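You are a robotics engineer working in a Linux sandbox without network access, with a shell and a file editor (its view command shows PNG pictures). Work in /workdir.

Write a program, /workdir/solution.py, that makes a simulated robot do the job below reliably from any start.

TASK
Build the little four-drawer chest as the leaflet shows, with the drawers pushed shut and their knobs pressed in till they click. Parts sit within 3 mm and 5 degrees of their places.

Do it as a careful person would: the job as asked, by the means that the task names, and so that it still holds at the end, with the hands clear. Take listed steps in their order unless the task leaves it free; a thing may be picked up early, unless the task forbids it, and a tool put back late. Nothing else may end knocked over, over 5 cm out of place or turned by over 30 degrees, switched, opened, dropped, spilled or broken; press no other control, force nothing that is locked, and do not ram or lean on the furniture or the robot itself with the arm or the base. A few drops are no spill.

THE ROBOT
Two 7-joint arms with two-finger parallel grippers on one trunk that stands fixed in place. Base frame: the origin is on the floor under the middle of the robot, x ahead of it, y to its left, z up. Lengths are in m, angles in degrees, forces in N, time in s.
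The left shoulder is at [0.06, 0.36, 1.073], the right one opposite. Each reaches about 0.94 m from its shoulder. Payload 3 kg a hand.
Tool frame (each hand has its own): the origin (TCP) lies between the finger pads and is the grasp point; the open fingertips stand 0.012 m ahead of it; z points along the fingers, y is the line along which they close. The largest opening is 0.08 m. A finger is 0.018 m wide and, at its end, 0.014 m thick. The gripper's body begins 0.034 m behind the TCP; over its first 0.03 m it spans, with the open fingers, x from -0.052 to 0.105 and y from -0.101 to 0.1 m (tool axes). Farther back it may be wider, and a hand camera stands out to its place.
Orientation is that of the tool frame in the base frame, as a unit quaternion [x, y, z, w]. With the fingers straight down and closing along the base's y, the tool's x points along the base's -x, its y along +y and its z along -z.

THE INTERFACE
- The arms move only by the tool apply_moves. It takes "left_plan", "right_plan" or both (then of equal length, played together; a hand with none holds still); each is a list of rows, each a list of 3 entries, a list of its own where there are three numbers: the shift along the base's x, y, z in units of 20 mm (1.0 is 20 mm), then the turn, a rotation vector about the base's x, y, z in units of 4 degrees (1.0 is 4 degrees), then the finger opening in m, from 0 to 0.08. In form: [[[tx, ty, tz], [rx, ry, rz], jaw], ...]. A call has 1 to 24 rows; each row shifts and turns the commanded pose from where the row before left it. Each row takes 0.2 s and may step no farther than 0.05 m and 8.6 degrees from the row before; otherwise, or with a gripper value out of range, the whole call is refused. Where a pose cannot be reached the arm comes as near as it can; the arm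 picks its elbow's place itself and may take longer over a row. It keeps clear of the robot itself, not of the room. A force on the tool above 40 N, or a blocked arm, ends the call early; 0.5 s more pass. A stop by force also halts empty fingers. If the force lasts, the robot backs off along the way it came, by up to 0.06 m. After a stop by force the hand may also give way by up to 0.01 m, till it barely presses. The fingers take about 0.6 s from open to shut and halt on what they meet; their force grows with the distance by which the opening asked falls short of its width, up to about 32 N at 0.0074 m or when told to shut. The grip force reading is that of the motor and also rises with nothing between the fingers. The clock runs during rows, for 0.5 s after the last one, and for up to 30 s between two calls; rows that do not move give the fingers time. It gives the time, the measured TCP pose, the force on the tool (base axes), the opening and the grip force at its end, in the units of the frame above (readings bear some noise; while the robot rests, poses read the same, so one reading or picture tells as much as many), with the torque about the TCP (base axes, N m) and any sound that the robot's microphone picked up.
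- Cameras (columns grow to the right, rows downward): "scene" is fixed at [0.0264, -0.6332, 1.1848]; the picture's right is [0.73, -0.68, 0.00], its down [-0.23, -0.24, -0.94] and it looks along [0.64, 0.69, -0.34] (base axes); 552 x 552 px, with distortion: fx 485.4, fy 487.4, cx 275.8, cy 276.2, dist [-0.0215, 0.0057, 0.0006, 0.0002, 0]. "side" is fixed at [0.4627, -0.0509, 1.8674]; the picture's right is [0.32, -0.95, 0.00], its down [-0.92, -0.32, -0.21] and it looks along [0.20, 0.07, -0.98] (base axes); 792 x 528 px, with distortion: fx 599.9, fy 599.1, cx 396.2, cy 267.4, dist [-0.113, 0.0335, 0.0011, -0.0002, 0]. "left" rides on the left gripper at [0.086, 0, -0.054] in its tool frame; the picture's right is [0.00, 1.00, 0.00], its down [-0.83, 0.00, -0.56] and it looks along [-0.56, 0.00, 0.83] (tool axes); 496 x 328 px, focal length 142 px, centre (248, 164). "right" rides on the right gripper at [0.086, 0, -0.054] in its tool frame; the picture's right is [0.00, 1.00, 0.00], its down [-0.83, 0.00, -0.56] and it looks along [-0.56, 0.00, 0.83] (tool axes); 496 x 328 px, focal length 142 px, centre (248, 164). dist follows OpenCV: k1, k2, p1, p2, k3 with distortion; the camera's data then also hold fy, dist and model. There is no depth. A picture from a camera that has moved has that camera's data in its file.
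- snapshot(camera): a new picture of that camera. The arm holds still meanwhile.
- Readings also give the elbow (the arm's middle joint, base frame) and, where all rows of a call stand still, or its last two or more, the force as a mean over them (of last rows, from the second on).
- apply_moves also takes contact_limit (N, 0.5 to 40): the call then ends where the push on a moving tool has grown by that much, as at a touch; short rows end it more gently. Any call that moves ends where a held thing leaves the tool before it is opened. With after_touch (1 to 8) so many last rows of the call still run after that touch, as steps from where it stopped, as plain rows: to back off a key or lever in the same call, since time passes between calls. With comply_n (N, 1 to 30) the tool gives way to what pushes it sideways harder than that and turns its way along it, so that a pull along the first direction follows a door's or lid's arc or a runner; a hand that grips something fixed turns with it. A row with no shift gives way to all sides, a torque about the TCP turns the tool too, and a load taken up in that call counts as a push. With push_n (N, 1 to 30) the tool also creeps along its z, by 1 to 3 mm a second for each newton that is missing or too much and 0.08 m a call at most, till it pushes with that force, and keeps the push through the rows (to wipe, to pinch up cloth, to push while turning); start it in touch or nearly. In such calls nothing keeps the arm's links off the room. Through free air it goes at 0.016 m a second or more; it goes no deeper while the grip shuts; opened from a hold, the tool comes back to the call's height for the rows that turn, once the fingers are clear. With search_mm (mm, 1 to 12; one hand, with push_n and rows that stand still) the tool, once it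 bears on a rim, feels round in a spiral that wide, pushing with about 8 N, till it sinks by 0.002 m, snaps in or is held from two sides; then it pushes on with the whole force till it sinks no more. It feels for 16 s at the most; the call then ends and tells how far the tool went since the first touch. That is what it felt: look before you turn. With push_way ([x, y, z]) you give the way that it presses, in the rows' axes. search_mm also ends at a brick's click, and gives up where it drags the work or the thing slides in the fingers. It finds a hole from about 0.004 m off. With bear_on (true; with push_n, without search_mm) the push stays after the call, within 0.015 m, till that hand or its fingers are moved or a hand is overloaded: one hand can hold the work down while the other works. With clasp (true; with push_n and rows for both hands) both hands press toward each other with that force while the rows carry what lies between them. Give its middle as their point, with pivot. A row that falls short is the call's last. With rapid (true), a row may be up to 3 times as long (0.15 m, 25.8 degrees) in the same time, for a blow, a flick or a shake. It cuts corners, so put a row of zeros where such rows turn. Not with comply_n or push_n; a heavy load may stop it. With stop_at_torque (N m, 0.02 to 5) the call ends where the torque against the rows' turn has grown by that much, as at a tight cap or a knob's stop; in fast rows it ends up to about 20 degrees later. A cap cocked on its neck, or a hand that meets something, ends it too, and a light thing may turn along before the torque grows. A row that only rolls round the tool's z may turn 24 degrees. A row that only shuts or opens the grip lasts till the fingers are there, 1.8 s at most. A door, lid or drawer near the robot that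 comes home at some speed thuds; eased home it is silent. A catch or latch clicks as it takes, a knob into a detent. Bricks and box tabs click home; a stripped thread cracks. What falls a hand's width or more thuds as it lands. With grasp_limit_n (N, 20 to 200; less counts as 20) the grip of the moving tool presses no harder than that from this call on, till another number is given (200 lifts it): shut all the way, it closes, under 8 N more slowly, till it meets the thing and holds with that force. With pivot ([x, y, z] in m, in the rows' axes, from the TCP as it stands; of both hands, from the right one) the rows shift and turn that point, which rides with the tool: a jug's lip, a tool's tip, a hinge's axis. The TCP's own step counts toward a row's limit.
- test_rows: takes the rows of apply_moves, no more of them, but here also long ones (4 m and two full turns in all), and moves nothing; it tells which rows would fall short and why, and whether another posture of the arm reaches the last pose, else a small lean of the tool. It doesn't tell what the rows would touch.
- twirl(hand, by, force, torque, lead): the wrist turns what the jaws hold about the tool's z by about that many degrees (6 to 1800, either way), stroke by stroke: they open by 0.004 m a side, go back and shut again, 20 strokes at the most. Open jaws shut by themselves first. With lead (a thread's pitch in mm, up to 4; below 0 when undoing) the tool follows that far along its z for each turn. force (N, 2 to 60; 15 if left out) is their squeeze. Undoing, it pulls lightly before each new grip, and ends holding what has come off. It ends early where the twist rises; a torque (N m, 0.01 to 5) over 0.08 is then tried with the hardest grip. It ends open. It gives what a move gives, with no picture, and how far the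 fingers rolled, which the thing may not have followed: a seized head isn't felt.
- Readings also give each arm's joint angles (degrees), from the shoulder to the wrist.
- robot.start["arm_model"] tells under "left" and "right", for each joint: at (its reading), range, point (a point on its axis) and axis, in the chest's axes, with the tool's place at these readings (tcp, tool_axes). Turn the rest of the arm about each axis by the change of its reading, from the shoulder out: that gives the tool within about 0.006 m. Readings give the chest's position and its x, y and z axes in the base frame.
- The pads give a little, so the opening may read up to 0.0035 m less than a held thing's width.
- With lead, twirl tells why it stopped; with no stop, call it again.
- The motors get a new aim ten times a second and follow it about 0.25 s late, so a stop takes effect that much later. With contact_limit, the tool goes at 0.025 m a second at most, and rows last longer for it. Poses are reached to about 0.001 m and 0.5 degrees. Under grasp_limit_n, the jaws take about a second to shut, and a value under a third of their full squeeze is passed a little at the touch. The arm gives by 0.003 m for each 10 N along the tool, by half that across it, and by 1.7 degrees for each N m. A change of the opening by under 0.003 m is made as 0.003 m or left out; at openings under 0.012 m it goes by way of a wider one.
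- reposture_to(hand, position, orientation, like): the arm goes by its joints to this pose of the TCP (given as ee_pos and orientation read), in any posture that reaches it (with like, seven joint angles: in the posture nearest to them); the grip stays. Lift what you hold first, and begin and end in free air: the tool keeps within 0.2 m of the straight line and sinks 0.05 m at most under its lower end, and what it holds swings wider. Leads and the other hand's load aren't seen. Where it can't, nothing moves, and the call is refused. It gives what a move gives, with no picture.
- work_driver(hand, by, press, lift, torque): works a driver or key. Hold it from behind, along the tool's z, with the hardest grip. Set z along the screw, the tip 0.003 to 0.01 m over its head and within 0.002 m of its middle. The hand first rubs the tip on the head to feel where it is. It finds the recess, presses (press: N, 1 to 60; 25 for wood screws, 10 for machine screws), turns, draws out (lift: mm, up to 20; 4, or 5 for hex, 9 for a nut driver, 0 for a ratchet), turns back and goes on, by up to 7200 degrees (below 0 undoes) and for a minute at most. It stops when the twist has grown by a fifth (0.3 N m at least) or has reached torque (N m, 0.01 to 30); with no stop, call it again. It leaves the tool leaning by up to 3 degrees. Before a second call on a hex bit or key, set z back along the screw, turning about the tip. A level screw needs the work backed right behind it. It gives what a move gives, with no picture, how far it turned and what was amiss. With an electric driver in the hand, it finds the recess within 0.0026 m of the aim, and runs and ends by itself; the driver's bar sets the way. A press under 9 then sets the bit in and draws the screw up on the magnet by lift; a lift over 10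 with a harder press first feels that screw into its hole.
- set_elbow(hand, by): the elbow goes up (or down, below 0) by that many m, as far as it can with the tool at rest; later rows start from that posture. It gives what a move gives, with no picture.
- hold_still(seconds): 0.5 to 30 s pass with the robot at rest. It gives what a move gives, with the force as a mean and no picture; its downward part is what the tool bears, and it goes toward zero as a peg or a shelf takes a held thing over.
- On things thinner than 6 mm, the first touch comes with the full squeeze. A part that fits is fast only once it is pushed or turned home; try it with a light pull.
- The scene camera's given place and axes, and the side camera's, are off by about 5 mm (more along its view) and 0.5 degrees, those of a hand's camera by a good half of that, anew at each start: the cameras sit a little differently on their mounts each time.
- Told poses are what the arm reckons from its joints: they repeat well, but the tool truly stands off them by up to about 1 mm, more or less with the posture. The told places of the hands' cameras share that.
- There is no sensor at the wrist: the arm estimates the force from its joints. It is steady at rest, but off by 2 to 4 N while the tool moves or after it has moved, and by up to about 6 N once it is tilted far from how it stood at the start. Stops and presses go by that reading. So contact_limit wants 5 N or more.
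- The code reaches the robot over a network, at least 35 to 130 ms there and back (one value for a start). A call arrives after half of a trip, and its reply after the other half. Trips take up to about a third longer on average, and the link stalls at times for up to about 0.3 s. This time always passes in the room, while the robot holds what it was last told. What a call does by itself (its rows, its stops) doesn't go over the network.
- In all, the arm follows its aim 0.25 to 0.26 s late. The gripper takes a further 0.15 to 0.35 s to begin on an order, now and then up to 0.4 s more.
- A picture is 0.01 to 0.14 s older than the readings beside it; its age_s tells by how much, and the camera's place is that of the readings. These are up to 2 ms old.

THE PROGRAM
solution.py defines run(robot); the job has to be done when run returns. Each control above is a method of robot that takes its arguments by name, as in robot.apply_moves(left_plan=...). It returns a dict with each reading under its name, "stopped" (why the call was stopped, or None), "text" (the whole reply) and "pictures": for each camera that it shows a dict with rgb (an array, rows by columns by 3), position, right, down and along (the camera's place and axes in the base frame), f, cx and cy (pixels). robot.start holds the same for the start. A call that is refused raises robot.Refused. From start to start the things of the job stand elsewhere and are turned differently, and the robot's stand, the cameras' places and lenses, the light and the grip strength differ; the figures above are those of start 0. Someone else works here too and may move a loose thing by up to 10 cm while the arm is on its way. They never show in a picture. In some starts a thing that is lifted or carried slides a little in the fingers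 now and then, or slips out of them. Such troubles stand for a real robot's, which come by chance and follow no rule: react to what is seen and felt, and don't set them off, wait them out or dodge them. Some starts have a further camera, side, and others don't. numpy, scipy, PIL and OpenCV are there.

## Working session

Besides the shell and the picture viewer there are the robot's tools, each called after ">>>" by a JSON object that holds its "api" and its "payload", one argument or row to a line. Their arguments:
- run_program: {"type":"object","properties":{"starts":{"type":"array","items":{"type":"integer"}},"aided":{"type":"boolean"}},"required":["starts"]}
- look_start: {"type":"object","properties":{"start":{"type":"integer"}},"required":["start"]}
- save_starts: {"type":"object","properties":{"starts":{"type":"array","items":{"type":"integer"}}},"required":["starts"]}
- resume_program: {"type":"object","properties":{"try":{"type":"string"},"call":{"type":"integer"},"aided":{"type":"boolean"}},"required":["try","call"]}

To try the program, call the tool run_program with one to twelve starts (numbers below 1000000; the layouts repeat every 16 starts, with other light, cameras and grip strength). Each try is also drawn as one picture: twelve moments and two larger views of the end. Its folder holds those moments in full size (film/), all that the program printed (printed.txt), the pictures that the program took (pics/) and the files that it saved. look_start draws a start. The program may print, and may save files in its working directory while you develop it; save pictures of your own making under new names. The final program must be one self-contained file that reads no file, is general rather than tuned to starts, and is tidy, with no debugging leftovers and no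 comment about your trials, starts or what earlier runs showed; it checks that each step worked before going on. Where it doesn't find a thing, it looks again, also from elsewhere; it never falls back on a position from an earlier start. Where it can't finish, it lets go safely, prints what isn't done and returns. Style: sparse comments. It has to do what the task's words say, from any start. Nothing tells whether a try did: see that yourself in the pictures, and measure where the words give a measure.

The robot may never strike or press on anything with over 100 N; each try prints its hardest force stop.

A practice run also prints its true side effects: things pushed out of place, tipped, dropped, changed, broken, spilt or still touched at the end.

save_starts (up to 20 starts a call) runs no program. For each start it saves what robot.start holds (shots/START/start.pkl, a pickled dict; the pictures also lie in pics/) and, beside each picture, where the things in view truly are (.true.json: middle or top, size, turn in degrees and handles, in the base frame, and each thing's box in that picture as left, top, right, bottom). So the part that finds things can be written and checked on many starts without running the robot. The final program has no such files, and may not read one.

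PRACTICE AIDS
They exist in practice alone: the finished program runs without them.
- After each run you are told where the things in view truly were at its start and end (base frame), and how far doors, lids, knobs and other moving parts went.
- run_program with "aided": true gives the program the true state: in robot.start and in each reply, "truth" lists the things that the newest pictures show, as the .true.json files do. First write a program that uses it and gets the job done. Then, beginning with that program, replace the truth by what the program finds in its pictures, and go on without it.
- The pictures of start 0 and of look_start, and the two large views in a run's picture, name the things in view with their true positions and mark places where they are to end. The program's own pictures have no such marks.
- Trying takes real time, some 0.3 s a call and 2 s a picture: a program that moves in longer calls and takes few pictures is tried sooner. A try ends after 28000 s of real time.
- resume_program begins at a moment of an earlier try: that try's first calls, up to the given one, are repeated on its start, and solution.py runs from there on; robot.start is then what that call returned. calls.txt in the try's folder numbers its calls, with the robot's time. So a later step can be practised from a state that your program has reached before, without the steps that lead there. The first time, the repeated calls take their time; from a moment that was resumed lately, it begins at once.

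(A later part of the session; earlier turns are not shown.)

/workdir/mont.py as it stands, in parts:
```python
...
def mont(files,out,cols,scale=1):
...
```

```bash
cd /workdir && cat src/h_mover.py src/b_shapes.py
```

```text
# ---------------------------------------------------------------- moving among the things

REST_POSTURE = np.radians([0, -6, 0, 130, 0, 55, 0])
HAND_BODY = [(-24, 24, -105, 105, -106, -33), (-55, -20, -19, 19, -83, -39), (20, 90, -15, 15, -101, -60),
             (74, 96, -14, 14, -62, -45), (80, 107, -14, 14, -80, -57), (-48, 48, -48, 48, -230, -106)]


@functools.lru_cache(None)
def hand_shape(jaw_mm):
    j = jaw_mm / 2
    finger = [(-9, 9, j, j + 14.5, -6, 12.4), (-10.5, 10.5, j + 2, j + 20, -14, -6), (-11, 11, j + 6, j + 26, -36, -14)]
    return Shape(finger + [(a, b, -d, -c, e, f) for a, b, c, d, e, f in finger] + HAND_BODY, step=4)


def hand_at(T, jaw):
    return Thing("hand", hand_shape(round(jaw / MM)), T)


def clear(poses, jaw, things, margin=MM, held=None):
    """Whether the hand, and what it holds, keeps off the things at all these poses."""
    movers = [hand_at(np.eye(4), jaw)] + [held] * bool(held)
    return not any(touch(m.shape, T @ m.pose, t.shape, t.pose, margin) for T in poses for m in movers for t in things)


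def stretch(arm, T):
    """How far the wrist is from the shoulder with the tool at T."""
    return np.linalg.norm(move(T, (0, 0, -0.21)) - arm.chain.shoulder)


def in_range(arm, poses):
    return all(stretch(arm, T) < 0.81 for T in poses)


class Mover:
    """Picks arms, postures and routes. An option is (arm, the tool poses it has to follow, a note for the caller)."""

    def __init__(self, robot):
        self.robot, self.world = robot, World()
        self.arms = make_arms(robot, self.world.bench)
        self.steadying = None

    def obstacles(self, arm, *but):
        other = arm.other
        return self.world.obstacles(*but) + [hand_at(other.pose, other.jaw)] * (other is self.steadying)

    def nearest_arms(self, *poses):
        return sorted(self.arms, key=lambda arm: max(np.linalg.norm(T[:3, 3] - arm.chain.shoulder) for T in poses))

    def home(self, arm):
        heading, (x, y, _) = yaw_of(self.world.bench.pose), arm.chain.shoulder
        return flat(x, y, self.world.level + 0.33, heading) @ tool_at((0.35, 0, 0.02), 0)

    def aloft(self, arm, T):
        """A pose over T that has room for a change of posture: high, off the leaflet and not too near the shoulder."""
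        bench = self.world.bench.pose
        x, y, _ = move(inv(bench), T[:3, 3])
        if arm.other is self.steadying:
            y = (y + move(inv(bench), self.home(arm)[:3, 3])[1]) / 2
        poses = [frame(move(bench, (x, y, 0.32)), T[:3, :3]) for x in np.arange(min(x, 0.1), 0.2, 0.02)]
        return next((pose for pose in poses if stretch(arm, pose) > 0.27), poses[-1])

    def routes(self, arm, B):
        """Ways to B that keep clear of things: across at the level of either end, or as little above it as may be."""
        A, things, jaw = arm.pose, self.obstacles(arm), max(arm.jaw, arm.width)
        d, levels = between(A, B), sorted((A[2, 3], B[2, 3]), reverse=True)
        inward, along = self.world.bench.pose[:3, :2].T
        bends = [inward * (inward @ d[:3]), along * (along @ d[:3]), d[:3] / 2 - 0.08 * inward]
        halves = [np.r_[bend, d[3:] / 2] for bend in bends]
        if apart(A, B)[1] > 170:
            halves += [np.r_[bend, d[3:] / 2 - np.pi * unit(d[3:])] for bend in [d[:3] / 2] + bends]
        for margin, low in itertools.product((0.011, 0.002, 0), levels[:1 + int(abs(d[2]) > 0.03)]):
            vias = [[]] + [[nudged(A, half)] for half in halves]
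            for z in np.arange(low, max(low + 0.01, self.world.level + 0.42), 0.012):
                if not vias or z > low + 0.01 and not clear([at_height(A, z), at_height(B, z)], jaw, things, 0):
                    break
                blocked = []
                for via in vias:
                    legs = [at_height(T, z) for T in [A, *via, B]]
                    checked = [A] * int(z < A[2, 3]) + legs + [B] * int(z < B[2, 3])
                    if clear(sampled(checked, 0.015, 8), jaw, things, margin, arm.held):
                        yield legs + [B]
                    else:
                        blocked.append(via)
                vias = blocked

    def route(self, arm, B, may_strain=True):
        """A way to B that the arm can follow, if possible with ease."""
        strained = []
        for way in self.routes(arm, B):
            if self.ease(arm, [arm.pose] + way, arm.joints[None])[0] <= 0:
                strained.append(way)
            elif arm.can_follow(*way):
                return way
        return next((way for way in strained if may_strain and arm.can_follow(*way)), None)

    def try_travel(self, arm, T, jaw=None, may_strain=True):
        way = self.route(arm, T, may_strain)
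        if way:
            arm.go(*way, pace=0.03 if arm.held else 0.045, jaw=jaw)
        off, angle = apart(arm.pose, T)
        return off < 0.006 and angle < 3

    def travel(self, arm, T):
        if not (self.try_travel(arm, T) or self.try_travel(arm, T)):
            raise Trouble(f"the {arm.hand} hand did not get to its place")

    def retire(self, arm):
        home = self.home(arm)
        if arm is not self.steadying and apart(arm.pose, home)[0] > 0.03:
            arm.raise_elbow()
            if not self.try_travel(arm, home, may_strain=False) and not arm.held:
                self.reposture(arm, home, REST_POSTURE)

    def leave_chest(self):
        if self.steadying:
            arm, self.steadying = self.steadying, None
            arm.shift(UP * 0.04, 0.008)
            self.retire(arm)

    def swing_up(self, arm):
        """Lifts the hand by turning the whole arm about its shoulder, which no limit of the wrist can hinder."""
        shoulder, way = arm.chain.shoulder, [arm.pose]
        axis = unit(np.cross(arm.pose[:3, 3] - shoulder, UP))
        step = frame(shoulder, Rotation.from_rotvec(0.06 * axis).as_matrix()) @ frame(-shoulder)
        while way[-1][2, 3] < self.world.level + 0.26 and len(way) < 20:
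            way.append(step @ way[-1])
        if clear(way, arm.width, self.obstacles(arm), 0.005) and arm.can_follow(*way):
            return not arm.go(*way)["stopped"]

    def reposture(self, arm, T, like):
        here, home = arm.pose, self.home(arm)[:3, 3]
        places = (home, (home + here[:3, 3]) / 2 + 0.07 * UP)
        starts = [self.aloft(arm, here)] + [frame(p, here[:3, :3]) for p in places]
        try:
            if any(self.try_travel(arm, start, may_strain=False) for start in starts) or self.swing_up(arm):
                leeway = arm.leeway(np.linspace(arm.joints, like, 9))
                return leeway.min() >= min(0, leeway[0]) and bool(arm.reposture(T, like))
        except Trouble:
            return False

    def ease(self, arm, poses, q):
        """For each posture at the first pose: its least margin, in degrees, while it follows the poses."""
        things = self.world.obstacles(self.world.leaflet)
        worst = np.full(len(q), 25.0)
        for T in sampled(poses, 0.08, 20)[1:] or poses:
            alive = worst > 0
            if not alive.any():
                break
            q = q.copy()
            q[alive], reached, joints = arm.chain.solve(T, q[alive], 5)
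            forearm = np.linspace(joints[:, 3], joints[:, 5], 4, axis=1)
            room = np.min([t.shape.distance(move(inv(t.pose), forearm)) for t in things], (0, 2)) - 0.07
            elbow = np.min([joints[:, 3, 2] - arm.chain.shoulder[2] + 0.06, 0.115 - arm.chain.swing(joints),
                            arm.leeway(q[alive]) - 0.01], 0)
            twist = 75 - np.degrees(np.abs(q[alive, 2]))
            margins = [worst[alive], arm.chain.margin(q[alive]), twist, room * 500, elbow * 200]
            worst[alive] = np.min(margins, 0) * reached
        return worst

    def postures(self, arm, poses):
        """Postures at the first pose from which the arm can follow the poses, the easiest first."""
        if not in_range(arm, poses):
            return []
        seeds = np.random.default_rng(0).uniform(*arm.chain.limits.T, (32, 7)) * (0.3, 0.5, 0.2, 1, 1, 0.8, 1)
        seeds[:, 0] += np.arctan2(*(poses[0][:2, 3] - arm.chain.shoulder[:2])[::-1])
        q, reached, _ = arm.chain.solve(poses[0], seeds, 30)
        q = q[reached & (np.abs(q[:, 2]) < 1.2)]
        ease = self.ease(arm, poses[:1] + poses, q)
        kept = []
        for i in np.argsort(10 * np.abs(q[:, 2]) + 2 * np.abs(q[:, 4]) - ease):
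            if ease[i] > 3 and all(np.abs(q[i] - other).max() > 0.5 for other in kept):
                kept.append(q[i])
        return kept

    def can_do(self, arm, poses):
        way = self.route(arm, poses[0])
        onward = poses[1:2] if arm.other.held else poses[1:]  # a hand that hands something over is gone by then
        return way is not None and arm.can_follow(*way, *onward)

    def choose(self, options):
        """The first option that its arm can follow, after a change of posture if need be; None if there is none."""
        later = []
        for arm in set(self.arms) - {self.steadying}:
            arm.raise_elbow()
        for option in options:
            arm, poses, _ = option
            if not in_range(arm, poses):
                continue
            levels = (max(arm.pose[2, 3], self.world.level + 0.18), poses[0][2, 3] + 0.03)
            ways = ([arm.pose, at_height(arm.pose, z), at_height(poses[0], z)] + poses for z in levels)
            if any(self.ease(arm, way, arm.joints[None])[0] > 3 for way in ways):
                self.retire(arm.other)
                if self.can_do(arm, poses):
                    return option
            later.append(option)
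            if len(later) % 6 == 0 and (option := self.choose_posture(later[-6:])):
                return option
        return self.choose_posture(later[len(later) // 6 * 6:])

    def choose_posture(self, options):
        for option in options:
            arm, poses, _ = option
            high = self.aloft(arm, poses[0])
            for q in [] if arm.held else self.postures(arm, [high] + poses)[:2]:
                self.retire(arm.other)
                if self.reposture(arm, high, q) and self.can_do(arm, poses):
                    return option

# ---------------------------------------------------------------- shapes

class Shape:
    """Boxes (x0, x1, y0, y1, z0, z1), rods and hole rims (axis, centre, radius[, half length]), bare lines. In mm."""

    def __init__(self, boxes=(), rods=(), holes=(), wires=(), step=2.0):
        self.given_rods, self.given_holes = rods, holes
        self.boxes = np.array(boxes, float).reshape(-1, 3, 2) * MM
        self.rods = [(a, np.array(c) * MM, r * MM, h * MM) for a, c, r, h in rods]
        lines = self._box_edges(step * MM)
        for axis, centre, radius, half in self.rods:
            for sign in (-1, 1):
                end = np.eye(3)[axis] * sign
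                lines.append(self._ring(axis, centre + end * half, radius, end, 1))
        for axis, centre, radius in holes:
            centre, side = np.array(centre) * MM, np.eye(3)[axis]
            out = -side if self.holds(centre[None] + side * 2e-4)[0] else side
            lines.append(self._ring(axis, centre, radius * MM, out, 0))
        for a, b in np.array(wires) * MM:
            lines.append((np.linspace(a, b, 8), np.tile(unit(b - a), (8, 1)), np.zeros((8, 3))))
        self.points, self.tangents, self.outward = (np.vstack([l[i] for l in lines]) for i in range(3))
        self.line = np.concatenate([np.full(len(l[0]), i) for i, l in enumerate(lines)])
        self.low, self.high = self.points.min(0), self.points.max(0)
        halves = [(c, np.where(np.arange(3) == a, h, r)) for a, c, r, h in self.rods]
        self.solids = np.vstack([self.boxes] + [np.c_[c - h, c + h][None] for c, h in halves])
        self.middle, self.radius = (self.low + self.high) / 2, np.linalg.norm(self.high - self.low) / 2

    @staticmethod
    def _ring(axis, centre, radius, end, bulge):
        a = np.linspace(0, 2 * np.pi, 24, endpoint=False)[:, None]
        u, v = np.eye(3)[(axis + 1) % 3], np.eye(3)[(axis + 2) % 3]
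        radial = np.cos(a) * u + np.sin(a) * v
        return centre + radius * radial, np.cos(a) * v - np.sin(a) * u, end + bulge * radial

    def _box_edges(self, step):
        spans = {}
        for box, axis in itertools.product(self.boxes, range(3)):
            for a, b in itertools.product(box[(axis + 1) % 3], box[(axis + 2) % 3]):
                spans.setdefault((axis, round(a, 6), round(b, 6)), []).extend(box[axis])
        lines = []
        for (axis, a, b), ends in spans.items():
            t, u, v = np.eye(3)[[axis, (axis + 1) % 3, (axis + 2) % 3]]
            count = max(1, int(round((max(ends) - min(ends)) / step)))
            along = min(ends) + (np.arange(count) + 0.503) / count * (max(ends) - min(ends))
            points = along[:, None] * t + a * u + b * v
            corners = np.array([u + v, u - v, v - u, -u - v])
            filled = np.array([self.holds(points + 5e-5 * c) for c in corners]).T
            keep = filled.sum(1) % 2 == 1
            if keep.any():
                lines.append((points[keep], np.tile(t, (keep.sum(), 1)), -(filled @ corners)[keep]))
        return lines

    def holds(self, points):
        p = points[:, None]
        return ((p > self.boxes[..., 0]) & (p < self.boxes[..., 1])).all(2).any(1)

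    def core(self):
        """Some points scattered through the shape's boxes."""
        points = np.random.default_rng(0).uniform(self.low, self.high, (2000, 3))
        return points[self.holds(points)][:150]

    def alike(self, T):
        """The poses in which the shape takes up about the same room as at T."""
        size = self.high - self.low
        return [T @ frame(self.middle, R) @ frame(-self.middle) for R in Rotation.create_group("O").as_matrix()
                if np.abs(np.abs(R @ size) - size).max() < 0.015]

    def near(self, points, margin):
        p = points[((points > self.low - margin) & (points < self.high + margin)).all(1)][:, None]
        return ((p > self.solids[..., 0] - margin) & (p < self.solids[..., 1] + margin)).all(2).any()

    def distance(self, points):
        """From points to the shape's bounding box."""
        return np.linalg.norm(points - np.clip(points, self.low, self.high), axis=-1)

    def outline(self, eye):
        """Edge samples as seen from eye: the fixed ones and the rods' two sides."""
        parts = [(self.points, self.tangents, self.outward, self.line)]
        for i, (axis, centre, radius, half) in enumerate(self.rods):
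            t = np.eye(3)[axis]
            across = (eye - centre) * (1 - t)
            lean = min(radius / np.linalg.norm(across), 1.0)
            along = np.linspace(-half, half, max(3, int(2 * half / MM)))[1:-1, None] * t
            for sign in (-1, 1):
                out = lean * unit(across) + sign * np.sqrt(1 - lean ** 2) * np.cross(t, unit(across))
                parts.append((centre + radius * out + along, np.tile(t, (len(along), 1)),
                              np.tile(out, (len(along), 1)), np.full(len(along), 900 + 2 * i + (sign > 0))))
        return [np.concatenate(column) for column in zip(*parts)]

    def hides(self, eye, points):
        hidden = boxes_hide(self.boxes, eye, points)
        for axis, centre, radius, half in self.rods:
            side = np.arange(3) != axis
            o, d = eye - centre, points - eye + 1e-12
            a, b = (d[:, side] ** 2).sum(1), d[:, side] @ o[side]
            root = np.sqrt(np.maximum(b * b - a * (o[side] @ o[side] - radius ** 2), 0))
            caps = (np.array([[-half], [half]]) - o[axis]) / d[:, axis]
            near, far = np.maximum((-b - root) / a, caps.min(0)), np.minimum((root - b) / a, caps.max(0))
            hidden |= (near < far) & (near < 1) & (far > 0)
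        return hidden


def boxes_hide(boxes, eye, points):
    t = (boxes[None] - eye[:, None]) / (points - eye + 1e-12)[:, None, :, None]
    near, far = np.minimum(t[..., 0], t[..., 1]).max(2), np.maximum(t[..., 0], t[..., 1]).min(2)
    return ((near < far) & (near < 1) & (far > 0)).any(1)


def touch(a, A, b, B, margin=0.0):
    """Whether shape a at pose A comes within margin of shape b at pose B."""
    X = inv(A) @ B
    if a.distance(move(X, b.middle)) > b.radius + 2 * abs(margin):
        return False
    return a.near(move(X, b.points), margin) or b.near(move(inv(X), a.points), margin)


def mirrored(boxes):
    return [(-b[1], -b[0]) + tuple(b[2:]) for b in boxes]


def joined(members, step=2.0):
    """One shape of several, each given with a pose that is square to the axes."""
    boxes, rods, holes = [], [], []
    for shape, T in members:
        boxes += [np.sort(move(T, box.T), 0).T.ravel().round(6) / MM for box in shape.boxes]
        for kept, given in ((rods, shape.given_rods), (holes, shape.given_holes)):
            kept += [(np.abs(T[:3, axis]).argmax(), move(T, np.array(centre) * MM) / MM, *sizes)
                     for axis, centre, *sizes in given]
    return Shape(boxes, rods, holes, step=step)
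```

```bash
cd /workdir && cat g10.py | head -40; export OMP_NUM_THREADS=1; timeout 300 python3 g10.py 2>&1 | tail -60
```

```text
import glob,re
n=0
for f in sorted(glob.glob('runs/0[3-9]*/trace.txt')):
    t=open(f).read()
    if '# # find_bench' not in t: continue
    n+=1; L=t.split('\n'); p=open(f[:-9]+'printed.txt').read(); out=[]
    for i,l in enumerate(L):
        if 'slipped' in l and l.startswith('#'):
            prev=[x for x in L[:i] if x and x[0]!='#'][-1]
            out.append(l.split()[3][:6]+('(lift)' if re.search(r' n[12] ',prev) else '(carry)'))
    fail='Not finished' in p
    if out or fail: print(f[5:16],' '.join(out),'FAIL '+re.search('Not finished: (.*?) -',p)[1] if fail else 'ok')
print(n)
030_start17  FAIL no way to fit the dowel
030_start20 right(carry) ok
030_start24 right(carry) FAIL the dowel was not found
030_start26  FAIL the dowel was not found
033_start17  FAIL no way to hold the chest
033_start27 left(carry) FAIL the left side panel was not found
033_start31  FAIL the right side panel was not found
040_start33 drawer(carry) FAIL no way to take a drawer
040_start42 drawer(lift) FAIL the knob was not found
040_start44 dowel(carry) drawer(carry) ok
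040_start47 dowel(carry) left(carry) FAIL the left side panel was not found
043_start43  FAIL the fingers met something on their way to the dowel
043_start49  FAIL no way to take a drawer
044_start39 knob(lift) FAIL the knob was not found
044_start41 right(carry) right(carry) FAIL the right side panel was not found
044_start46  FAIL the drawer was not found
045_start48 top(carry) ok
045_start55  FAIL the plinth is not where it was
046_start55 right(carry) ok
046_start56 drawer(lift) drawer(carry) ok
046_start57  FAIL the knob is not where it was
047_start12  FAIL the fingers met something on their way to the back panel
048_start14 middle(carry) ok
048_start7/  FAIL the dowel was not found
049_start10 middle(carry) ok
049_start7/ middle(carry) ok
051_start66 top(carry) ok
051_start67  FAIL the dowel was not found
051_start68  FAIL the dowel was not found
051_start69  FAIL the dowel was not found
051_start70  FAIL no way to take a drawer
060_start68  FAIL no way to take a dowel
060_start69 drawer(lift) ok
060_start73 drawer(carry) ok
061_start68 left(carry) FAIL no way to fit the left side panel
061_start75 top(carry) drawer(lift) ok
063_start87  FAIL the knob does not click in
067_start92 right(carry) FAIL the right hand did not get to its place
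075_start93 left(carry) dowel(carry) ok
075_start94 middle(carry) FAIL no way to fit the middle panel
79
```

```bash
cd /workdir && cat src/f_arm.py; cat x0.py; cat lib.py | head -80
```

```text
# ---------------------------------------------------------------- arms

OPEN = 0.08
DOWN = np.diag([-1.0, 1.0, -1.0, 1.0])
NICHE = (-0.59, 0.51)  # the bench's y at which an arm's joints meet the walls


class Trouble(Exception):
    """A step went wrong; missing is the part that has to be looked for again, if any."""

    def __init__(self, message, missing=None):
        super().__init__(message)
        self.missing = missing


def tool_at(p, heading, tilt=0, flip=False):
    """Fingers down, leaning by tilt toward heading; the camera is behind them, or ahead if flipped."""
    return frame(p) @ turn("z", heading) @ turn("y", -tilt) @ turn("z", 180 * flip) @ DOWN


def raised(T, dz):
    return shifted(T, UP * dz)


def at_height(T, z):
    return raised(T, z - T[2, 3])


def sampled(poses, length, degrees):
    """The poses with more of them in between, at most so far apart."""
    dense = [poses[0]]
    for A, B in zip(poses, poses[1:]):
        off, angle = apart(A, B)
        count, d = int(np.ceil(max(off / length, angle / degrees))), between(A, B)
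        dense += [nudged(A, d * (i + 1) / count) for i in range(count)]
    return dense


class Arm:
    def __init__(self, robot, hand, state, bench):
        self.robot, self.hand, self.state, self.bench = robot, hand, state, bench
        chest = frame(state["chest position"], np.array(state["chest axes"]).T)
        self.chain = Chain(state["arm_model"][hand], chest)
        self.eye = Eye(hand)
        self.jaw = OPEN
        self.other = self.held = self.grip_used = None
        self.clicks = 0
        self.aim = self.pose

    def reading(self, name):
        return np.array(self.state[f"{self.hand}_{name}"])

    @property
    def pose(self):
        return frame(self.reading("ee_pos"), Rotation.from_quat(self.reading("orientation")).as_matrix())

    @property
    def force(self):
        return self.reading("wrist_force")

    @property
    def width(self):
        return float(self.reading("gripper_width"))

    @property
    def joints(self):
        return np.radians(self.reading("joint angles"))

    def call(self, control, **arguments):
        try:
            reply = getattr(self.robot, control)(**arguments)
        except self.robot.Refused as refusal:
            self.aim = self.pose
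            raise Trouble(f"the robot refused a move: {refusal}")
        self.state.update(reply)
        off, angle = apart(self.aim, self.pose)
        if reply["stopped"] or "push_n" in arguments or off > 1.3 * MM or angle > 0.7:
            self.aim = self.pose
        self.clicks += bool(re.search("heard:.*(snap|click)", reply["text"]))
        if self.held and ("left the tool" in (reply["stopped"] or "") or self.width < 2 * MM):
            part, self.held = self.held, None
            part.pose, part.hand = self.pose @ part.pose, None
            raise Trouble(f"the {part.name} slipped out of the fingers", part)
        return reply

    def row(self, step):
        return [[float(v) / 0.02 for v in step[:3]], [float(v) / 4 for v in np.degrees(step[3:])], float(self.jaw)]

    def leeway(self, q):
        """For postures (n, 7): how far the arm is from the walls."""
        y = move(inv(self.bench.pose), self.chain.forward(q)[2][:, 2:])[..., 1]
        return np.minimum(y - NICHE[0], NICHE[1] - y).min(1)

    def safe_rows(self, steps):
        """How many of the steps can be played without the elbow drifting to a wall."""
        q, T, doubt = self.joints[None], self.aim, 0
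        for count, step in enumerate(steps):
            if step.any():
                T, before = nudged(T, step), self.leeway(q)[0]
                q = self.chain.solve(T, q, 3)[0]
                drift = 0.1 if self.chain.margin(q)[0] > 12 else 0.6
                doubt += drift * np.linalg.norm(step * (1, 1, 1, 0.25, 0.25, 0.25))
                if self.leeway(q)[0] < min(doubt, before - 0.5 * MM):
                    return count
        return len(steps)

    def play(self, steps, **options):
        steps, start = steps or [np.zeros(6)], self.aim
        while steps:
            count = self.safe_rows(steps[:24])
            if count < min(3, len(steps)):
                self.call("set_elbow", hand=self.hand, by=0.25)
                count = self.safe_rows(steps[:24])
            if not count:
                raise Trouble(f"the {self.hand} elbow is too near the wall")
            rows, steps = steps[:count], steps[count:]
            self.aim = functools.reduce(nudged, rows, self.aim)
            reply = self.call("apply_moves", **{self.hand + "_plan": [self.row(step) for step in rows]}, **options)
            if reply["stopped"]:
                break
        if apart(start, self.aim)[0] > 0.03:
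            self.aim = nudged(self.aim, between(self.aim, self.pose) / 2)
        return reply

    def steps(self, poses, pace):
        """Eased steps through the poses, each at most pace long."""
        steps, here = [], self.aim
        for T in poses:
            d, here = between(here, T), T
            size = max(np.linalg.norm(d[:3]) / pace, np.degrees(np.linalg.norm(d[3:])) / 8)
            if size < 1e-3 and len(poses) > 1:
                continue
            share = np.ones(max(1, int(np.ceil(size))))
            if len(share) > 1:
                share = np.r_[0.35, share[1:], 0.65, 0.25]
            steps += [d * s for s in share / share.sum()] + [np.zeros(6)] * int(size > 1)
        return steps

    def go(self, *poses, pace=0.04, jaw=None, **options):
        if jaw is not None:
            self.jaw = jaw
        for way in (poses, poses[-1:]):
            reply = self.play(self.steps(way, pace), **options)
            off, angle = apart(self.pose, poses[-1])
            if reply["stopped"] or off > 0.01 or off < 1.3 * MM and angle < 0.7:
                break
        return reply

    def shift(self, d, pace=0.015, **options):
        rows = max(1, int(np.ceil(np.linalg.norm(d) / pace)))
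        return self.play([np.r_[d / rows, 0, 0, 0]] * rows, **options)

    def feel(self, d, limit=6):
        """Moves by d unless the hand touches something first; tells whether it did."""
        return bool(self.shift(d, 0.005, contact_limit=limit)["stopped"])

    def press(self, way, force, rows=4, **options):
        self.rest(rows, push_n=force, push_way=[float(v) for v in way], **options)

    def rest(self, rows=2, **options):
        return self.play([np.zeros(6)] * rows, **options)

    def grip(self, jaw, **options):
        self.jaw = jaw
        self.rest(1, **options)
        return self.width

    def look(self):
        picture = self.robot.snapshot(camera=self.hand)["pictures"][self.hand]
        return View(picture, self.eye, self.width, self.other.pose)

    def raise_elbow(self):
        """Brings the elbow back up if it has drifted to one side."""
        if self.chain.swing(self.chain.forward(self.joints[None])[2])[0] > 0.09:
            self.call("set_elbow", hand=self.hand, by=0.25)

    def can_follow(self, *poses):
        chain = (self.aim,) + poses
        length = sum(apart(A, B)[0] for A, B in zip(chain, poses))
        chain = sampled(chain, max(length / (23 - len(poses)), 0.012), 180) + [chain[-1]]
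        rows = [self.row(between(A, B)) for A, B in zip(chain, chain[1:])]
        try:
            return "fall short" not in self.robot.test_rows(**{self.hand + "_plan": rows})["text"]
        except self.robot.Refused:
            return False

    def reposture(self, T, like):
        return self.call("reposture_to", hand=self.hand, position=T[:3, 3].tolist(),
                         orientation=Rotation.from_matrix(T[:3, :3]).as_quat().tolist(), like=np.degrees(like).tolist())


def make_arms(robot, bench):
    state = dict(robot.start)
    left, right = (Arm(robot, hand, state, bench) for hand in HANDS)
    left.other, right.other = right, left
    return left, right

import time, traceback
def note(x):
    with open('trace.txt','a') as f: f.write('# %s\n'%x)
_attempt=Job.attempt; _K=[0]; _SKIP=[0]
def _att(self,step,*a):
    _K[0]+=1
    if _K[0]<=_SKIP[0]: return
    note('# '+step.__name__)
    W=self.world
    if self.station is not None:
        e=dict(k=_K[0],name=step.__name__,t=self.arms[0].state['time_s'],bench=W.bench.pose,leaflet=(W.leaflet.shape.boxes,W.leaflet.pose),rack=W.rack.pose,board=W.board.pose,
           parts=[(p.pose,p.hand,p.fitted,p.seat) for p in W.parts],more=[(p.origin,p.colours,p.match,p.count) for p in W.parts],station=self.station,steadying=self.steadying and self.steadying.hand,eyes=[a.eye.pose for a in self.arms],jaws=[a.jaw for a in self.arms],aims=[a.aim for a in self.arms])
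        with open('checks.pkl','ab') as f: pickle.dump(e,f)
    _attempt(self,step,*a)
    print('%s%.0f'%(step.__name__[4:7],self.arms[0].state['time_s']),end=' ')
Job.attempt=_att
_T=Trouble.__init__
def _t(self,m,*a):
    _T(self,m,*a); note('TROUBLE '+m); job=_JOB[0]; W=job.world
    e=dict(msg=m,state={k:v for k,v in job.arms[0].state.items() if k!='pictures'},bench=W.bench.pose,leaflet=(W.leaflet.shape.boxes,W.leaflet.pose),rack=W.rack.pose,board=W.board.pose,
           parts=[(p.pose,p.hand,p.fitted,p.seat) for p in W.parts],station=job.station,steadying=job.steadying and job.steadying.hand,eyes=[a.eye.pose for a in job.arms],jaws=[a.jaw for a in job.arms],nviews=_N[0])
    with open('troubles.pkl','ab') as f: pickle.dump(e,f)
_JOB=[None]; _J=Job.__init__
def _j(self,r): _J(self,r); _JOB[0]=self
Job.__init__=_j
Trouble.__init__=_t
def _event(job,kind,view,thing,before):
    W=job.world
    e=dict(kind=kind,n=view.n,i=W.parts.index(thing),before=before,after=thing.pose,match=thing.match,eye=view.eye.pose,rack=W.rack.pose,board=W.board.pose,
           parts=[(p.pose,p.hand,p.fitted,p.seat) for p in W.parts],truth=view.truth,t=job.arms[0].state['time_s'])
    with open('events.pkl','ab') as f: pickle.dump(e,f)
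def _err(view,thing):
    if not view.truth: return ''
    c=move(view.placed(thing),(PLINTH if thing.name=='plinth' else thing.shape).middle)
    d=min((np.array(t['centre'])-c for t in view.truth if 'centre' in t and (thing.name.split()[0] in t['name'])),key=np.linalg.norm,default=np.ones(3))
    return ' TRUE%s'%np.round(d*1e3,1)
_sight=Seer.sight
def _s(self,view,thing,*a,**k):
    b=thing.pose
    try: d=_sight(self,view,thing,*a,**k)
    finally:
        note('sight v%d %s m%.2f %s%s'%(view.n,thing.name,thing.match,show(thing.pose),_err(view,thing))); _event(self,'sight',view,thing,b)
    return d
Seer.sight=_s
_sd=Seer.sight_dowel
def _s3(self,arm,dowel,here):
    b=dowel.pose
    try: _sd(self,arm,dowel,here)
    finally:
        view=_V[0]; note('sight v%d dowel m%.2f %s%s'%(view.n,dowel.match,show(dowel.pose),_err(view,dowel))); _event(self,'sight',view,dowel,b)
Seer.sight_dowel=_s3; _V=[None]
_sh=Seer.sight_held
def _s2(self,view,part):
    b=part.pose; _sh(self,view,part); arm=self.arms[HANDS.index(part.hand)]
    note('held v%d %s m%.2f off %s%s'%(view.n,part.name,part.match,show(arm.grip_used.pose@part.pose),_err(view,part))); _event(self,'held',view,part,b)
Seer.sight_held=_s2
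_bs=Seer.back_has_shifted
def _s4(self,arm):
    b=arm.held.gripped; r=_bs(self,arm); view=_V[0]; part=arm.held
    note('across v%d %s m%.2f off %s%s'%(view.n,r,part.match,show(arm.grip_used.pose@part.pose),_err(view,part))); _event(self,'across',view,part,b); return r
Seer.back_has_shifted=_s4
_V2=View.__init__; _N=[0]; _TRUTH=[None]
def _num(self,*a,**k):
    _V2(self,*a,**k); self.n=_N[0]; _N[0]+=1; self.truth=_TRUTH[0]; _V[0]=self
View.__init__=_num
_cf=Arm.can_follow; _TEXT=['']
def _c(self,*poses):
    ok=_cf(self,*poses)
    if not ok: note('test %s n%d %s'%(self.hand[0],len(poses),re.sub(r'row [\d, ]+ ','',_TEXT[0].split('short:')[-1])[:80].replace('\n',' ')))
    return ok
Arm.can_follow=_c
_ro=Mover.route
def _r(self,arm,B,*a):
    w=_ro(self,arm,B,*a)
    if w is None: note('noroute %s %s'%(arm.hand[0],show(B)))
    return w
Mover.route=_r
_run=run
def run(robot):
    class Spy:
        def __getattr__(s,k): return getattr(robot,k)
        def test_rows(s,**k):
            _TEXT[0]='refused'; r=robot.test_rows(**k); _TEXT[0]=r['text']; return r
        def snapshot(s,**k):
            r=robot.snapshot(**k); _TRUTH[0]=r.get('truth'); return r
    try: _run(Spy())
    except SystemError: pass
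    except Exception: print(traceback.format_exc()[-900:])
import glob,pickle,json
exec(''.join(open(f).read() for f in sorted(glob.glob('/workdir/src/[a-z]_*.py'))))
from mont import mont
def overlay(v,things,scale=3,crop=None,scene=(),dots=True):
    im=np.clip(255*(v.rgb[:,:,::-1]/255.)**0.75,0,255).astype(np.uint8)
    im=cv2.resize(im,None,fx=scale,fy=scale,interpolation=cv2.INTER_CUBIC)
    allp=[]
    for t in things:
        if t.pose is None: continue
        P,px,n,l,_=v.edges(t,list(things)+list(scene),0)
        allp.append(px)
        if dots:
            for p in px: cv2.circle(im,tuple(np.round(((p+0.5)*scale-0.5)*16).astype(int)),12,(255,255,0),-1,cv2.LINE_AA,4)
    if crop=='auto':
        a=np.vstack(allp); crop=(max(0,a[:,0].min()-8),a[:,0].max()+8,max(0,a[:,1].min()-8),a[:,1].max()+8) if len(a) else None
    if crop: im=im[int(crop[2]*scale):int(crop[3]*scale),int(crop[0]*scale):int(crop[1]*scale)]
    return np.ascontiguousarray(im[::-1,::-1])
def truth_things(truth):
    out=[]
    for t in [t for t in truth if 'foot_top_z' in t]:
        x,y,z=t['centre']; T=flat(x,y,t['foot_top_z'][0],t['yaw']); n=t['name']
        m={'chest plinth':(PLINTH,mm(0,0,0)),'left side panel':(LEFT_SIDE,mm(-3,0,0)),'right side panel':(RIGHT_SIDE,mm(3,0,0)),'middle panel':(MIDDLE,mm(0,0,0)),'back panel':(BACK,mm(0,0,0)),'dowel':(DOWEL,mm(0,0,0)),'chest top':(TOP,mm(0,0,0)),'small drawer':(DRAWER,mm(0,0,0)),'drawer knob':(KNOB,mm(0,0,10))}
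        if n in m: out.append(Thing(n,m[n][0],T@m[n][1]))
    return out
def show(T): 
    return '%s r%s'%(np.round(T[:3,3]*1000,2),np.round(Rotation.from_matrix(T[:3,:3]).as_euler('xyz',degrees=True),2))
def loadlog(f):
    log=pickle.load(open(f,'rb')); eyes={h:Eye(h) for h in HANDS}
    views=[View(p,eyes[h],r[h+'_gripper_width']) for h,r,p,t in log]
    return log,eyes,views
np.set_printoptions(suppress=True,linewidth=160)
def loadfit(run):
    log,eyes,views=loadlog(run+'/log.pkl')
    th=truth_things(max([l[3] for l in log],key=len))
    E,Ps=pickle.load(open(run+'/fit.pkl','rb'))
    for h in eyes: eyes[h].pose=E[h]
    for t,P in zip(th,Ps): t.pose=P
    return views,th
def fuse(pairs,ax,val,ur,vr,res=0.1,grid=5,dmax=0.2,scene=(),gamma=0.7):
    """pairs (view,thing); plane axis ax = val (mm) in the part's frame"""
    us=np.arange(ur[0],ur[1],res);vs=np.arange(vr[1],vr[0],-res)
    a,b=[i for i in range(3) if i!=ax]
    P=np.zeros((len(vs),len(us),3));P[...,a]=us[None];P[...,b]=vs[:,None];P[...,ax]=val
    S=np.zeros((len(vs),len(us),3));W=np.zeros((len(vs),len(us),1))+1e-9
    for v,t in pairs:
        T=v.placed(t); X=move(T,P*MM); d=X.mean((0,1))-v.camera[:3,3]; D=np.linalg.norm(d)
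        if D>dmax: continue
        c=abs(T[:3,ax]@d/D)
        Xs=X[::5,::5]; m=v.sees(Xs.reshape(-1,3),scene).reshape(Xs.shape[:2])
        m=cv2.resize(m.astype(np.float32),X.shape[1::-1])[...,None]*(c/D**2)**3
        im=v.sample(v.project(X)); S+=im*m; W+=m
    im=np.clip(255*(np.clip(S/W,0,255)/255)**gamma,0,255).astype(np.uint8)[...,::-1].copy()
    for g in np.arange(np.ceil(ur[0]/grid),ur[1]/grid)*grid:
        x=int(round((g-ur[0])/res)); cv2.putText(im,str(int(g)),(x-8,12),0,0.35,(0,255,255))
        for h in np.arange(np.ceil(vr[0]/grid),vr[1]/grid)*grid: cv2.circle(im,(x,int(round((vr[1]-h)/res))),1,(255,255,0),-1)
    for h in np.arange(np.ceil(vr[0]/grid),vr[1]/grid)*grid: cv2.putText(im,str(int(h)),(0,int(round((vr[1]-h)/res))+4),0,0.35,(0,255,255))
    return im
def loadpic(f,eye,jaw=0.08):
    d=json.load(open(f[:-4]+'.json')); d['rgb']=cv2.imread(f)[:,:,::-1]
    return View(d,eye,jaw)
def loadviews(run):
    out=[];eyes={h:Eye(h) for h in HANDS}
    with open(run+'/views.pkl','rb') as f:
        while 1:
            try: h,d,jaw,o,E=pickle.load(f)
            except EOFError: break
            out.append(View(d,eyes[h],jaw,o)); out[-1].then=E
    return out,eyes
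def loadall(f):
    out=[]
    with open(f,'rb') as fh:
        while 1:
            try: out.append(pickle.load(fh))
            except EOFError: return out
def rundir(r): return sorted(glob.glob('/workdir/runs/%s*'%r))[0]
def setworld(W,e):
    W.rack.pose,W.board.pose=e['rack'],e['board']
    if 'bench' in e:
        W.bench.pose=e['bench']; W.leaflet.shape=Shape(e['leaflet'][0].reshape(-1,6)/MM,step=12); W.leaflet.pose=e['leaflet'][1]
    for p,(pose,hand,fitted,seat) in zip(W.parts,e['parts']):
```

```bash
cd /workdir && ls runs/061_start68 runs/061_start68/film runs/062_start85 runs/062_start81; cat g9.py; sed -n 80,120p lib.py; cat mont.py; cat runs/062_start85/printed.txt runs/062_start81/printed.txt runs/062_start87/printed.txt
```

```text
runs/061_start68:
calls.txt
events.pkl
film
film.png
pics
printed.txt
solution.py
trace.txt
troubles.pkl
views.pkl

runs/061_start68/film:
00_0s.png
01_29s.png
02_53s.png
03_100s.png
04_131s.png
05_162s.png
06_212s.png
07_278s.png
08_365s.png
09_462s.png
10_568s.png
11_679s.png

runs/062_start81:
calls.txt
film
film.png
pics
printed.txt
solution.py

runs/062_start85:
calls.txt
film
film.png
pics
printed.txt
solution.py
from lib import *
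import sys
d=rundir(sys.argv[1]); T=loadall(d+'/troubles.pkl'); i=int(sys.argv[2]); e=T[i]; k=int(sys.argv[3])
for t in T: print(t['msg'],t['nviews'],t['state']['time_s'],None if t['parts'][k][0] is None else show(t['parts'][k][0]))
V,eyes=loadviews(d); W=setworld(World(),e)
for h,E in zip(HANDS,e['eyes']): eyes[h].pose=E
ims=[overlay(V[n],[W.parts[k]],2,(60,440,40,300),W.scene) for n in range(e['nviews']-4,e['nviews'])]
cv2.imwrite('/tmp/a.png',np.vstack([np.hstack(ims[:2]),np.hstack(ims[2:])]))
    for p,(pose,hand,fitted,seat) in zip(W.parts,e['parts']):
        if fitted: W.attach(p,seat)
        p.pose,p.hand=pose,hand
    return W
def job_from(run,i,start=None):
    import mock
    e=loadall(rundir(run)+'/troubles.pkl')[i]; n=int(rundir(run).split('start')[-1])%16
    f=mock.Fake(n); f.start.update({k:v for k,v in e['state'].items() if k!='pictures'}); 
    for h in HANDS: f.q[h]=np.radians(f.start[h+'_joint angles']); f.T[h]=frame(f.start[h+'_ee_pos'],Rotation.from_quat(f.start[h+'_orientation']).as_matrix())
    chest=frame(f.start['chest position'],np.array(f.start['chest axes']).T); f.ch={h:Chain(f.start['arm_model'][h],chest) for h in HANDS}
    j=Job(f); setworld(j.world,e); j.station=e['station']
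    for a,jaw,E in zip(j.arms,e['jaws'],e['eyes']):
        a.jaw=jaw; a.eye.pose=E; a.held=next((p for p in j.world.parts if p.hand==a.hand),None)
        if e['steadying']==a.hand: j.steadying=a
    return j
import cv2,numpy as np,sys
def mont(files,out,cols,scale=1):
    ims=[cv2.imread(f) if isinstance(f,str) else f for f in files]
    ims=[cv2.resize(i,None,fx=scale,fy=scale,interpolation=cv2.INTER_CUBIC if scale>1 else cv2.INTER_AREA) for i in ims]
    h=max(i.shape[0] for i in ims);w=max(i.shape[1] for i in ims)
    rows=(len(ims)+cols-1)//cols
    M=np.zeros((rows*h,cols*w,3),np.uint8)
    for k,i in enumerate(ims):
        M[k//cols*h:k//cols*h+i.shape[0],k%cols*w:k%cols*w+i.shape[1]]=i
    cv2.imwrite(out,M)
if __name__=='__main__':
    mont(sys.argv[4:],sys.argv[1],int(sys.argv[2]),float(sys.argv[3]))
trouble: the right side panel slipped out of the fingers
trouble: the back panel is not in its seat
trouble: no way to fit the back panel
trouble: the back panel was not found
trouble: no way to fit the back panel
trouble: the back panel was not found
trouble: the back panel was not found
trouble: no way to fit the back panel
trouble: no way to fit the back panel
Not finished: no way to fit the back panel - not fitted: back panel, dowel, dowel, top, drawer, drawer, drawer, drawer, knob, knob, knob, knob
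trouble: the left side panel slipped out of the fingers
trouble: the fingers missed the left side panel
trouble: the left side panel was not found
trouble: the left side panel was not found
trouble: the left side panel was not found
trouble: the left side panel has been moved
trouble: the fingers missed the left side panel
trouble: no way to fit the left side panel
trouble: the left side panel is not where it was
trouble: no way to fit the left side panel
Not finished: no way to fit the left side panel - not fitted: left side panel, right side panel, middle panel, back panel, dowel, dowel, top, drawer, drawer, drawer, drawer, knob, knob, knob, knob
trouble: the dowel slipped out of the fingers
trouble: the dowel was not found
trouble: the dowel was not found
trouble: the dowel was not found
trouble: the dowel was not found
Not finished: the dowel was not found - not fitted: left side panel, right side panel, middle panel, back panel, dowel, dowel, top, drawer, drawer, drawer, drawer, knob, knob, knob, knob
```

```bash
cd /workdir && python3 - <<'E'
import glob,cv2,numpy as np
from mont import mont
for r in ['033_start27','040_start47','044_start41','061_start68','062_start85','062_start87','075_start94']:
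    f=sorted(glob.glob('runs/%s/film/*.png'%r)); print(r,len(glob.glob('runs/%s/pics/*.png'%r)),cv2.imread(f[-1]).shape, cv2.imread('runs/%s/film.png'%r).shape)
E
```

```text
033_start27 166 (400, 640, 3) (1000, 1280, 3)
040_start47 191 (400, 640, 3) (1000, 1280, 3)
044_start41 143 (400, 640, 3) (1000, 1280, 3)
061_start68 92 (400, 640, 3) (1000, 1280, 3)
062_start85 212 (400, 640, 3) (1000, 1280, 3)
062_start87 120 (400, 640, 3) (1000, 1280, 3)
075_start94 70 (400, 640, 3) (1000, 1280, 3)
```

```bash
cd /workdir && python3 - <<'E'
import glob,cv2,numpy as np
from mont import mont
ims=[]
for r in ['033_start27','040_start47','044_start41','061_start68','062_start85','075_start94']:
    im=cv2.imread('runs/%s/film.png'%r)[600:,:640].copy(); cv2.putText(im,r,(5,390),0,0.7,(0,255,255),2); ims.append(im)
mont(ims,'/tmp/a.png',2)
E
```

```text
(no output)
```

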